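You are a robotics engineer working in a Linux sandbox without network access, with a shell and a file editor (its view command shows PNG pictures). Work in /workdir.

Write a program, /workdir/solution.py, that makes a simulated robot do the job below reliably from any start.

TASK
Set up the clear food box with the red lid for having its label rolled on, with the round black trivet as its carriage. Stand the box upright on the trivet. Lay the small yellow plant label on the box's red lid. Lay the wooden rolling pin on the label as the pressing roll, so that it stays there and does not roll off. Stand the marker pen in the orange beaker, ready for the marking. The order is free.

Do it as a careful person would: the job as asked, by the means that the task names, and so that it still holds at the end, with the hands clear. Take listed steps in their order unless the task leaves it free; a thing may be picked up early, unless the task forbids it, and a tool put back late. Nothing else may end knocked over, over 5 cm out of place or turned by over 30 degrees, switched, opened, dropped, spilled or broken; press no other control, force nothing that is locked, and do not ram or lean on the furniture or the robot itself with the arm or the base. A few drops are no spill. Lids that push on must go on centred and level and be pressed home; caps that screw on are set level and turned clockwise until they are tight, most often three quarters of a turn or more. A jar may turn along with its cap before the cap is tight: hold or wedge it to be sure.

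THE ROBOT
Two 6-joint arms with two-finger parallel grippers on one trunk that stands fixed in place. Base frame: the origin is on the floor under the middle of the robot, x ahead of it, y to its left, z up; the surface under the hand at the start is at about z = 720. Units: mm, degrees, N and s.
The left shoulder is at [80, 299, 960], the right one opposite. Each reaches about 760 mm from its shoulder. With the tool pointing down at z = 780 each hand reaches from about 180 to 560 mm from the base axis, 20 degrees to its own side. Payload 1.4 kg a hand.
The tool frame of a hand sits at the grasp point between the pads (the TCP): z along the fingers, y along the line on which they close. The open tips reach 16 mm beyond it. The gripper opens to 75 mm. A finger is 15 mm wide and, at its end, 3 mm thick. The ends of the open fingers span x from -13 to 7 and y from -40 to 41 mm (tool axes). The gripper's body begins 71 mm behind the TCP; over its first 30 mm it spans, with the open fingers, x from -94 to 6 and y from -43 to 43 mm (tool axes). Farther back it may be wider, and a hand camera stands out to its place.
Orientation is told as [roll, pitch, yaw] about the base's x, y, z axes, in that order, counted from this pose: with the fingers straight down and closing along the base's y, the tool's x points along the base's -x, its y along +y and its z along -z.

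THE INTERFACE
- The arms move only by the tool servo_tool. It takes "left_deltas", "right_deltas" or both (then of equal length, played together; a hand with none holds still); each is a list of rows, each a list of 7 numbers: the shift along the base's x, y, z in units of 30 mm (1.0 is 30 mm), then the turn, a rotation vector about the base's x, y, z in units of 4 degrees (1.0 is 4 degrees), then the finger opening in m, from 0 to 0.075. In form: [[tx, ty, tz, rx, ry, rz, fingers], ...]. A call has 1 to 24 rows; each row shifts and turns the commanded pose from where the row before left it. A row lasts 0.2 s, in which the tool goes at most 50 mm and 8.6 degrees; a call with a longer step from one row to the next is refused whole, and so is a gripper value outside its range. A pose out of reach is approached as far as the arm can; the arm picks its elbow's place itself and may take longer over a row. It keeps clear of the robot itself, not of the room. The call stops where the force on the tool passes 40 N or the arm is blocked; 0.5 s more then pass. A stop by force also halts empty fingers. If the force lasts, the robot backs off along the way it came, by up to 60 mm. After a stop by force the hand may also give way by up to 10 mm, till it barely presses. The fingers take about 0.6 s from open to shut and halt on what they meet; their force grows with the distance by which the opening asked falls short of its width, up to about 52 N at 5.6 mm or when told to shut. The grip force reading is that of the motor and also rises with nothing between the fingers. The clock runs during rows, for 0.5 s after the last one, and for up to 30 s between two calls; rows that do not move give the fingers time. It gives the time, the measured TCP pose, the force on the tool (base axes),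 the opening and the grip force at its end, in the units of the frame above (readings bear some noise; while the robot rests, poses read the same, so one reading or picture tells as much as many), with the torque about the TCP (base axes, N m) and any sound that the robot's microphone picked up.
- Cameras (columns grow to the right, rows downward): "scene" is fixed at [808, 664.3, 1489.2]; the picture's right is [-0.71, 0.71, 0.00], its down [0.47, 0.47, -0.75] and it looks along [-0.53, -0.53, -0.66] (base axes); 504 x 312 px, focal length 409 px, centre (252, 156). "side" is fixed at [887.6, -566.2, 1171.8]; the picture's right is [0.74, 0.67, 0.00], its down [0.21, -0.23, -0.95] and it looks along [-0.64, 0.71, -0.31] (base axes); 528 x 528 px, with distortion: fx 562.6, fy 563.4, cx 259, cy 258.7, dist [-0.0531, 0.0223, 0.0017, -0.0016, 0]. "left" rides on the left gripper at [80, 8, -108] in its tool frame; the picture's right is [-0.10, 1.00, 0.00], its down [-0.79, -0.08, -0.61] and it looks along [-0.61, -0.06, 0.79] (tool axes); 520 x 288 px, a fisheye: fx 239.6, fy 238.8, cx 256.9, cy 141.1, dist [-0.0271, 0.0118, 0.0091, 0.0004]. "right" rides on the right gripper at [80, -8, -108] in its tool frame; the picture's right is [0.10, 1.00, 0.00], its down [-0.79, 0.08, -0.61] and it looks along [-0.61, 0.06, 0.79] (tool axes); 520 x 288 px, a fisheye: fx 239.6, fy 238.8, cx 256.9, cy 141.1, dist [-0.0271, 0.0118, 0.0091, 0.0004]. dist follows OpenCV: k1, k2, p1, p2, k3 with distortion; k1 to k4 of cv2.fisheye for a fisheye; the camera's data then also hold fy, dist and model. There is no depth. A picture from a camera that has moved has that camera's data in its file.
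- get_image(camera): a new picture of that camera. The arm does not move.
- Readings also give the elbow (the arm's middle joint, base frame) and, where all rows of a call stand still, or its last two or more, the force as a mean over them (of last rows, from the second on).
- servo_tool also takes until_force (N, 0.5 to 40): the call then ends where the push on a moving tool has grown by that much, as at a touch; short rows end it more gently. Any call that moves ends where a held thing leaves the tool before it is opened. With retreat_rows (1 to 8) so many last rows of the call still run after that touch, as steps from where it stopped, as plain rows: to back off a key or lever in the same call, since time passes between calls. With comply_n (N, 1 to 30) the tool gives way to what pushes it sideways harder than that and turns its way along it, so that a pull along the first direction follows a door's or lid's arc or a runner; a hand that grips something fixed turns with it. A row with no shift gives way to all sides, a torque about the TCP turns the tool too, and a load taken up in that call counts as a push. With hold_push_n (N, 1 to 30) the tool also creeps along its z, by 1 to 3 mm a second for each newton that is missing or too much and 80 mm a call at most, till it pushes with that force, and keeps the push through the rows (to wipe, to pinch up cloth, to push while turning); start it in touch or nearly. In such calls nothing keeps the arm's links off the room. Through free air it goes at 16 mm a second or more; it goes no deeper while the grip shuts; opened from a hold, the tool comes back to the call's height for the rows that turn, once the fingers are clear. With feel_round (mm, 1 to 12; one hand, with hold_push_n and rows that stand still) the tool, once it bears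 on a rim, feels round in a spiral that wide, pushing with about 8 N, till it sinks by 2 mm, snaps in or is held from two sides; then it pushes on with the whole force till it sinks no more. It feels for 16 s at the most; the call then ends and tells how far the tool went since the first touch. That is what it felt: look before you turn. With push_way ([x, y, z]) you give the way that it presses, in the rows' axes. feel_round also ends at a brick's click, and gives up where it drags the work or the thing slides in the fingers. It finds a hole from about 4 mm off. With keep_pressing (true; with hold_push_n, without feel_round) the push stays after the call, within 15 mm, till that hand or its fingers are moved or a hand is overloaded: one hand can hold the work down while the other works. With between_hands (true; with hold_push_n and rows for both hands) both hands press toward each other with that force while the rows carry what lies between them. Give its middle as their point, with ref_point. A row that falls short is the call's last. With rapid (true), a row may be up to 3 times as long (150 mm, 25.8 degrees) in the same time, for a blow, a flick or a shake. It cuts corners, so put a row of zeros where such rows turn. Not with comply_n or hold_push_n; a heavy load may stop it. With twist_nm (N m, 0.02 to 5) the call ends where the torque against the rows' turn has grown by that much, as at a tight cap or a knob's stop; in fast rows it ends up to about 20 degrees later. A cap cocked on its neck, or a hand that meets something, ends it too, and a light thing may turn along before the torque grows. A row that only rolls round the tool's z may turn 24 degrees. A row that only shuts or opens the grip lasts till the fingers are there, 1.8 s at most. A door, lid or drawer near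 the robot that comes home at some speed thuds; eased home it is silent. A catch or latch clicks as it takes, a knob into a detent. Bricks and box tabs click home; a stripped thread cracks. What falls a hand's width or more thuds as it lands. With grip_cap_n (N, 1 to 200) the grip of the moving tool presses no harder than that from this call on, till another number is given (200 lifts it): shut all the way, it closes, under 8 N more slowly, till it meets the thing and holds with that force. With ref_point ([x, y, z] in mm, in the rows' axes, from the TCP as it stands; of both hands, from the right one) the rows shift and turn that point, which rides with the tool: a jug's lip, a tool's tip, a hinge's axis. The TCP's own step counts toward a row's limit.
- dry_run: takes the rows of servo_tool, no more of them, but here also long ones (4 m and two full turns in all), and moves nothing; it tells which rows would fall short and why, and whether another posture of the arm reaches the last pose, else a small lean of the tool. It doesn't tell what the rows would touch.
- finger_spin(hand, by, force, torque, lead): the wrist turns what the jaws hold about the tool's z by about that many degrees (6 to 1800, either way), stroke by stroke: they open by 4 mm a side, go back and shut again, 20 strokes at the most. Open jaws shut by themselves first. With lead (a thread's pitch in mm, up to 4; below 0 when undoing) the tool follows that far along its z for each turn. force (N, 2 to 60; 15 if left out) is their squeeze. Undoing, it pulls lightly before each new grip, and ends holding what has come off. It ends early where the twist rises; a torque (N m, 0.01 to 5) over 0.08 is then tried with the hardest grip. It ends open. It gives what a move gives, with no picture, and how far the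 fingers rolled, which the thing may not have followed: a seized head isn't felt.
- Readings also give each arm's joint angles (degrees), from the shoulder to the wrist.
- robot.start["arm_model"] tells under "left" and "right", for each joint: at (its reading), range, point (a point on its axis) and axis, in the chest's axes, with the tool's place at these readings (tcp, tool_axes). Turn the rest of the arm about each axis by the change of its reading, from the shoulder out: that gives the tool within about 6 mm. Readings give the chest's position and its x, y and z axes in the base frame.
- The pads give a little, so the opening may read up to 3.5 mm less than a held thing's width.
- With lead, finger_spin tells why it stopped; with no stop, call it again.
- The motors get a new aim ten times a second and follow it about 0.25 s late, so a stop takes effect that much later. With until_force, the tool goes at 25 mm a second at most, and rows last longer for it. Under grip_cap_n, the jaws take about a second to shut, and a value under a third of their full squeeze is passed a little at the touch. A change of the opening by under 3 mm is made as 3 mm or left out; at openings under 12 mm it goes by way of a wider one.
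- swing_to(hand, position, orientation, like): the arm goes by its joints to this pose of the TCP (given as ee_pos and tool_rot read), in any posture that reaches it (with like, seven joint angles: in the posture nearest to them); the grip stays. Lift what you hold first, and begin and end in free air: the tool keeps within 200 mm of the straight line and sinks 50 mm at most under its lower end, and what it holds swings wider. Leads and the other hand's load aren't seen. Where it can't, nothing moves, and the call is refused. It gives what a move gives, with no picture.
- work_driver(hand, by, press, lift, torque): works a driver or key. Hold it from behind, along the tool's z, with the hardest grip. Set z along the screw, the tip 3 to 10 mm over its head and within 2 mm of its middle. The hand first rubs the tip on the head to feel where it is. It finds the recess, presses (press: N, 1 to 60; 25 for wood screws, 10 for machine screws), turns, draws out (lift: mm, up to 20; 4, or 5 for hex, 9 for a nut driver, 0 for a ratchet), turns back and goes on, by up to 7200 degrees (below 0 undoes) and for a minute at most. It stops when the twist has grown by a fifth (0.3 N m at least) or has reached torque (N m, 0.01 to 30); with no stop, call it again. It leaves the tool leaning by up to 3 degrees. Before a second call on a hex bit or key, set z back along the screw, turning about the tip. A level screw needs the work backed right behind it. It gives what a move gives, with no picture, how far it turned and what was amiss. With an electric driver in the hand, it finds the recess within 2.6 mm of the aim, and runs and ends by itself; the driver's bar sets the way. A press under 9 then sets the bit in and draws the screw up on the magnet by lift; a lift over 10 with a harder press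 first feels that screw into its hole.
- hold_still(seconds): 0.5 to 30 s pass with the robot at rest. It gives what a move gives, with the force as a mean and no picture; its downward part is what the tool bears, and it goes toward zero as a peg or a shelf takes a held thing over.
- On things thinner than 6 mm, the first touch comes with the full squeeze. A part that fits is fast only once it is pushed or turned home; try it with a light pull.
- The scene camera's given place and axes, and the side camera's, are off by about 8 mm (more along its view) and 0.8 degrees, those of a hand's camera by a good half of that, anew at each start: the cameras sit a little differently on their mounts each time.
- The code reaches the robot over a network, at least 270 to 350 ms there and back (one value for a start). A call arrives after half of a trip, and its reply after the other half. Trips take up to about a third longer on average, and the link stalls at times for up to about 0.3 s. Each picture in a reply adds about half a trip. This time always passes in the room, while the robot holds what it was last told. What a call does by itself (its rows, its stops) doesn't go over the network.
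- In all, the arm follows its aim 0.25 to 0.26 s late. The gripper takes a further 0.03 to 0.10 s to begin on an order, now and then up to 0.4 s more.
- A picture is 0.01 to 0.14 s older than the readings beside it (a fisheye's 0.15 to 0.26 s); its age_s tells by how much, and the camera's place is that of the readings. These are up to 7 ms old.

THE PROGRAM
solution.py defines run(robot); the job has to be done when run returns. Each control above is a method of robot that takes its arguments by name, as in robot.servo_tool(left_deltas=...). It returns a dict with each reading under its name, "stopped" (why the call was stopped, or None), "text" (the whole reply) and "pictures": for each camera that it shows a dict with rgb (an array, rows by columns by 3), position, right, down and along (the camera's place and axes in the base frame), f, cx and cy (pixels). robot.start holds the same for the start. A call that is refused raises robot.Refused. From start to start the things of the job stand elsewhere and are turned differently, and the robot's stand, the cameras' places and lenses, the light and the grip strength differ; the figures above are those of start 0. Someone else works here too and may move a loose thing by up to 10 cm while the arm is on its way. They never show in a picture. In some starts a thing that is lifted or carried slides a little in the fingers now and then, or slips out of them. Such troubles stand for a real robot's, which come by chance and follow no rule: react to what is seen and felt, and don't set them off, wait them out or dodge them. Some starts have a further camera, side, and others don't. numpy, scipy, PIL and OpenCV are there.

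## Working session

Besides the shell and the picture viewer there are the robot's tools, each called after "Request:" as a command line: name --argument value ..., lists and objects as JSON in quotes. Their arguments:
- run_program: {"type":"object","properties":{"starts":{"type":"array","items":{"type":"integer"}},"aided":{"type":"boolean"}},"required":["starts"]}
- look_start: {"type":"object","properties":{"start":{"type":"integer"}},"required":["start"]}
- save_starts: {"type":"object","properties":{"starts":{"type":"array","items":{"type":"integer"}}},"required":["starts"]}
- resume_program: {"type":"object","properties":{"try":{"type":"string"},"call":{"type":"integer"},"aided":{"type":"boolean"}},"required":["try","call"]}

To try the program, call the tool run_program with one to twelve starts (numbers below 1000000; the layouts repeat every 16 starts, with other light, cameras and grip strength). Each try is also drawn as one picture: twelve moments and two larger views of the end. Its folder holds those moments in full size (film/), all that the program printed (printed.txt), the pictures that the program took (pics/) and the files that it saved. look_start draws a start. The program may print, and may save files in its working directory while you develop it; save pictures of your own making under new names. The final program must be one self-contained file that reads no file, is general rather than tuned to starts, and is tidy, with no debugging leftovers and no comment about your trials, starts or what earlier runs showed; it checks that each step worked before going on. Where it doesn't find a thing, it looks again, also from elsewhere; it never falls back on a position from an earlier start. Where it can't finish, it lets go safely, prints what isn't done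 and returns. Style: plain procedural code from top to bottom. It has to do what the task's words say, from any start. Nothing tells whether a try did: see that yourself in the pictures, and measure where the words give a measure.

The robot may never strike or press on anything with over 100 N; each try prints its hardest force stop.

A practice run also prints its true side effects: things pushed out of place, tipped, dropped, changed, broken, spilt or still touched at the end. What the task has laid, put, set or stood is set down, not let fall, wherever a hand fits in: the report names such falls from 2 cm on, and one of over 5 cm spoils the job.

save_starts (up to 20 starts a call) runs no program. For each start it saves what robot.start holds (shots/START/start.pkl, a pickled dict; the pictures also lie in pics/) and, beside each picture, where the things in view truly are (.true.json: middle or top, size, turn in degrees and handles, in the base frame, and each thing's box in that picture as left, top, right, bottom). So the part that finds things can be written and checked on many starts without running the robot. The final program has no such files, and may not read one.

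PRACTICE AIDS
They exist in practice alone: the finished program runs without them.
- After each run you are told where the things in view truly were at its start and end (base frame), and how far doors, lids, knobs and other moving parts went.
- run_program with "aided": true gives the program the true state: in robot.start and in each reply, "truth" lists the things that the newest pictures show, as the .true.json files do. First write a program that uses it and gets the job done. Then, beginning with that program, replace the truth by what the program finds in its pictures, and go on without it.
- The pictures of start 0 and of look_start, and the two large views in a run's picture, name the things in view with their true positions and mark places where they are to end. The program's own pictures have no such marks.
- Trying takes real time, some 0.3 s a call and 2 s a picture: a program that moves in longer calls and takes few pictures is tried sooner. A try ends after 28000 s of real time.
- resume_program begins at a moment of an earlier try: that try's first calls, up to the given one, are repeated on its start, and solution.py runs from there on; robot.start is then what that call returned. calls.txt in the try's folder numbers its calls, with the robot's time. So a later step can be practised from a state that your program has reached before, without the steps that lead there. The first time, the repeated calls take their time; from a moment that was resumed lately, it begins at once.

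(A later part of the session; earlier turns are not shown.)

View /workdir/v/sheet_212.png

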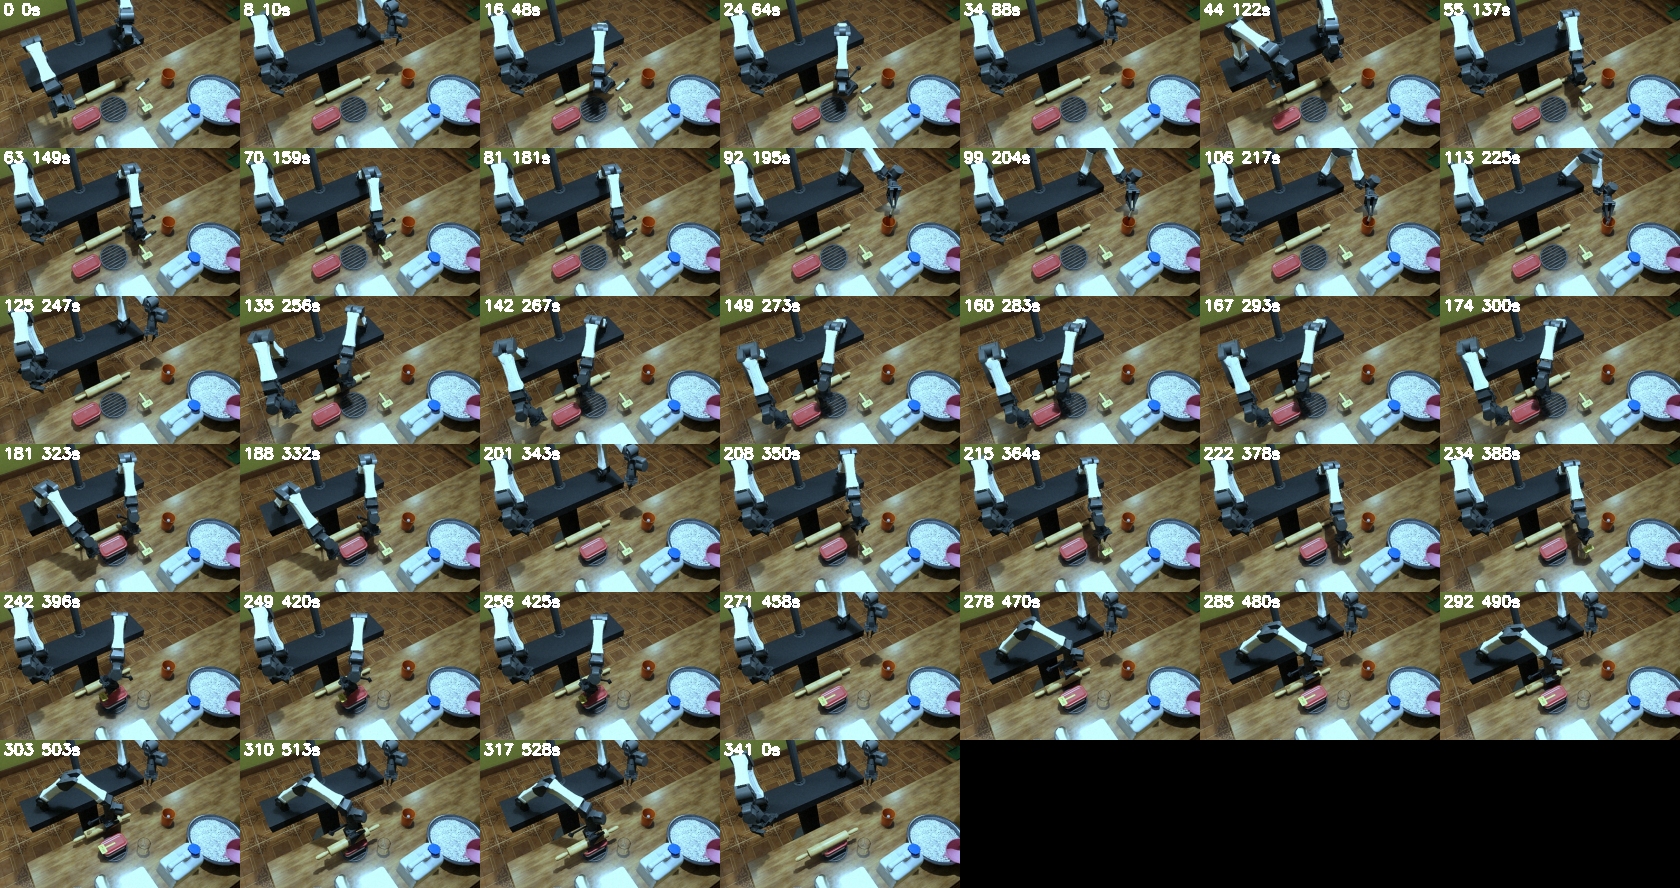

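View /workdir/v/sheet_213.png

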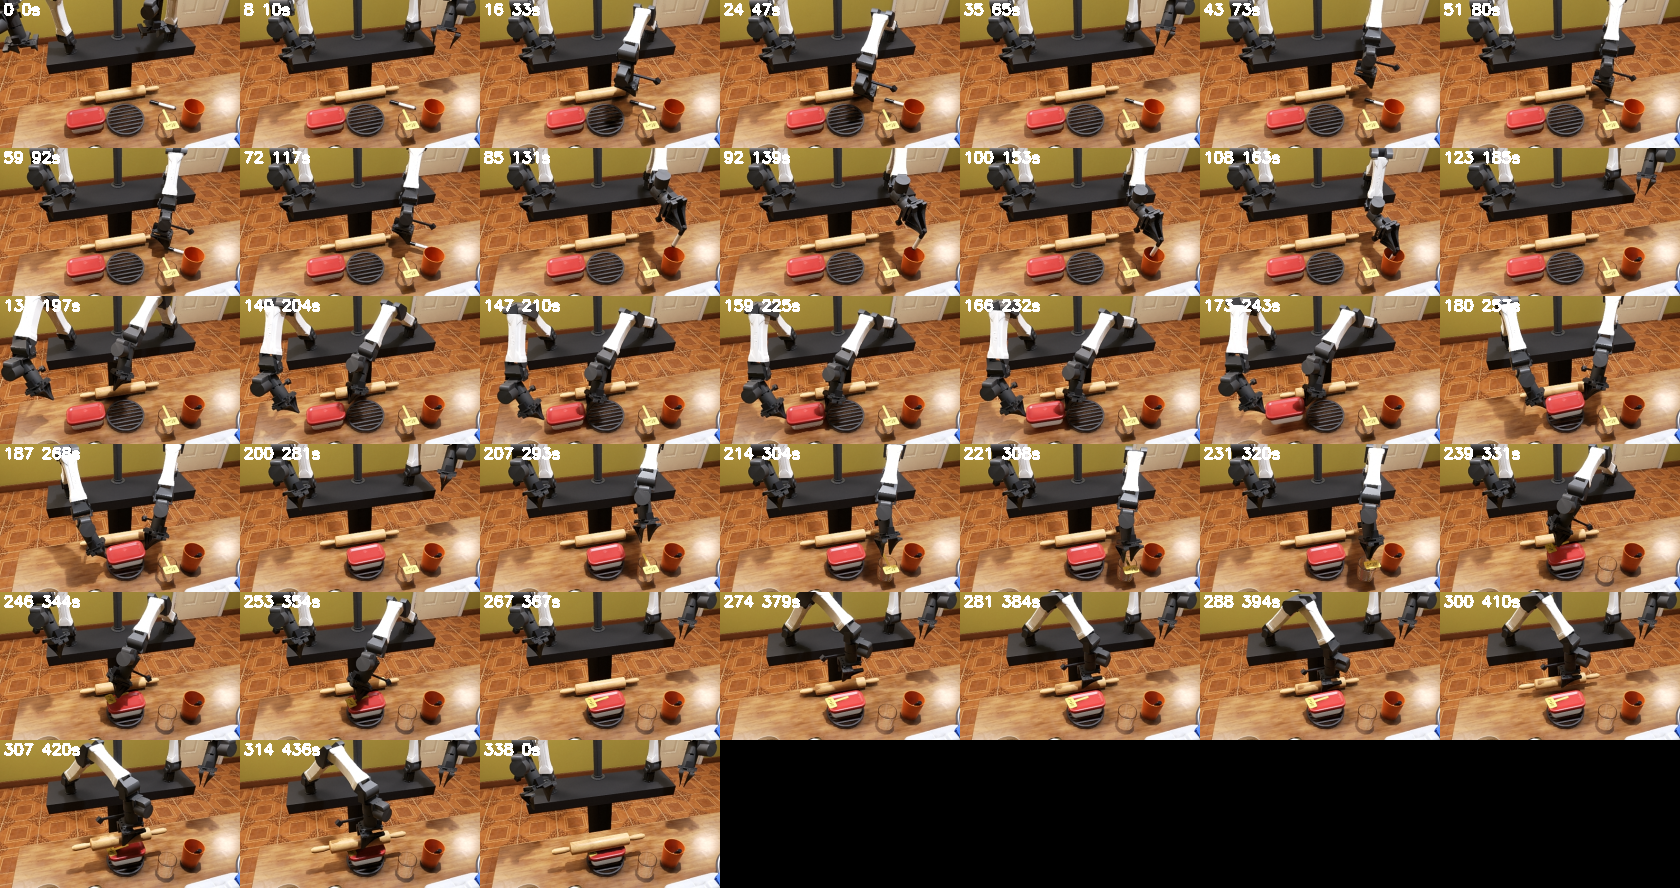

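View /workdir/v/sheet_207.png

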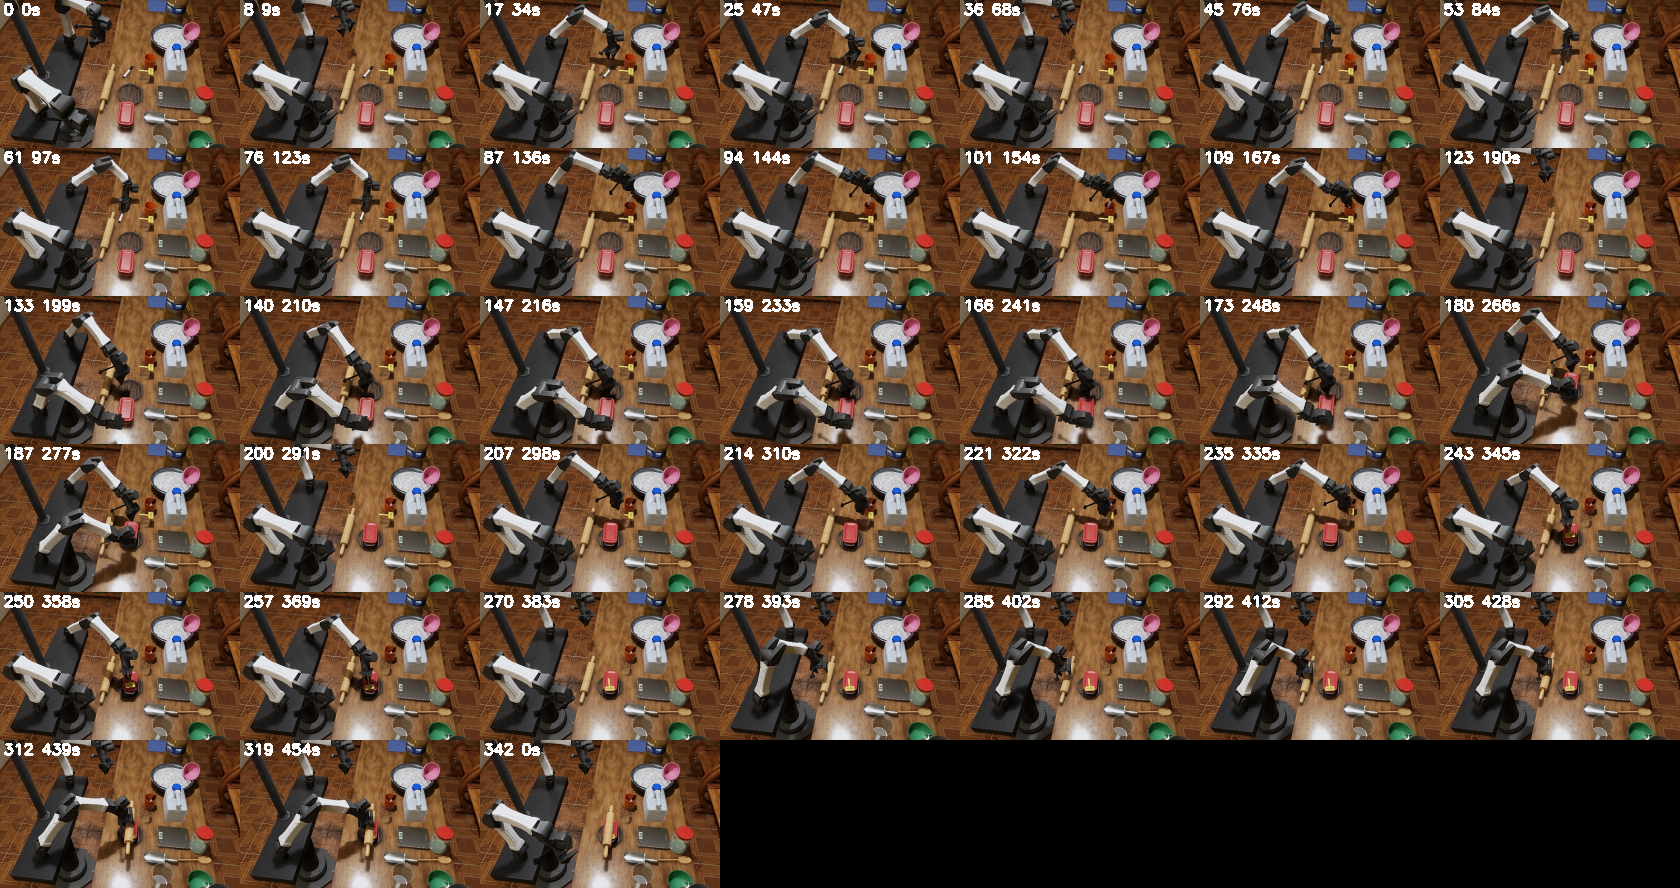

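```bash
cd /workdir && for d in runs/04[78]_start2*; do cmp solution.py $d/solution.py || echo differs $d; done; md5sum solution.py; python3 tidy.py; python3 -m py_compile solution.py && echo ok
```

```text
189133ce55fc11983f5527a913d18748  solution.py
unused fn run
['print(']
ok
```

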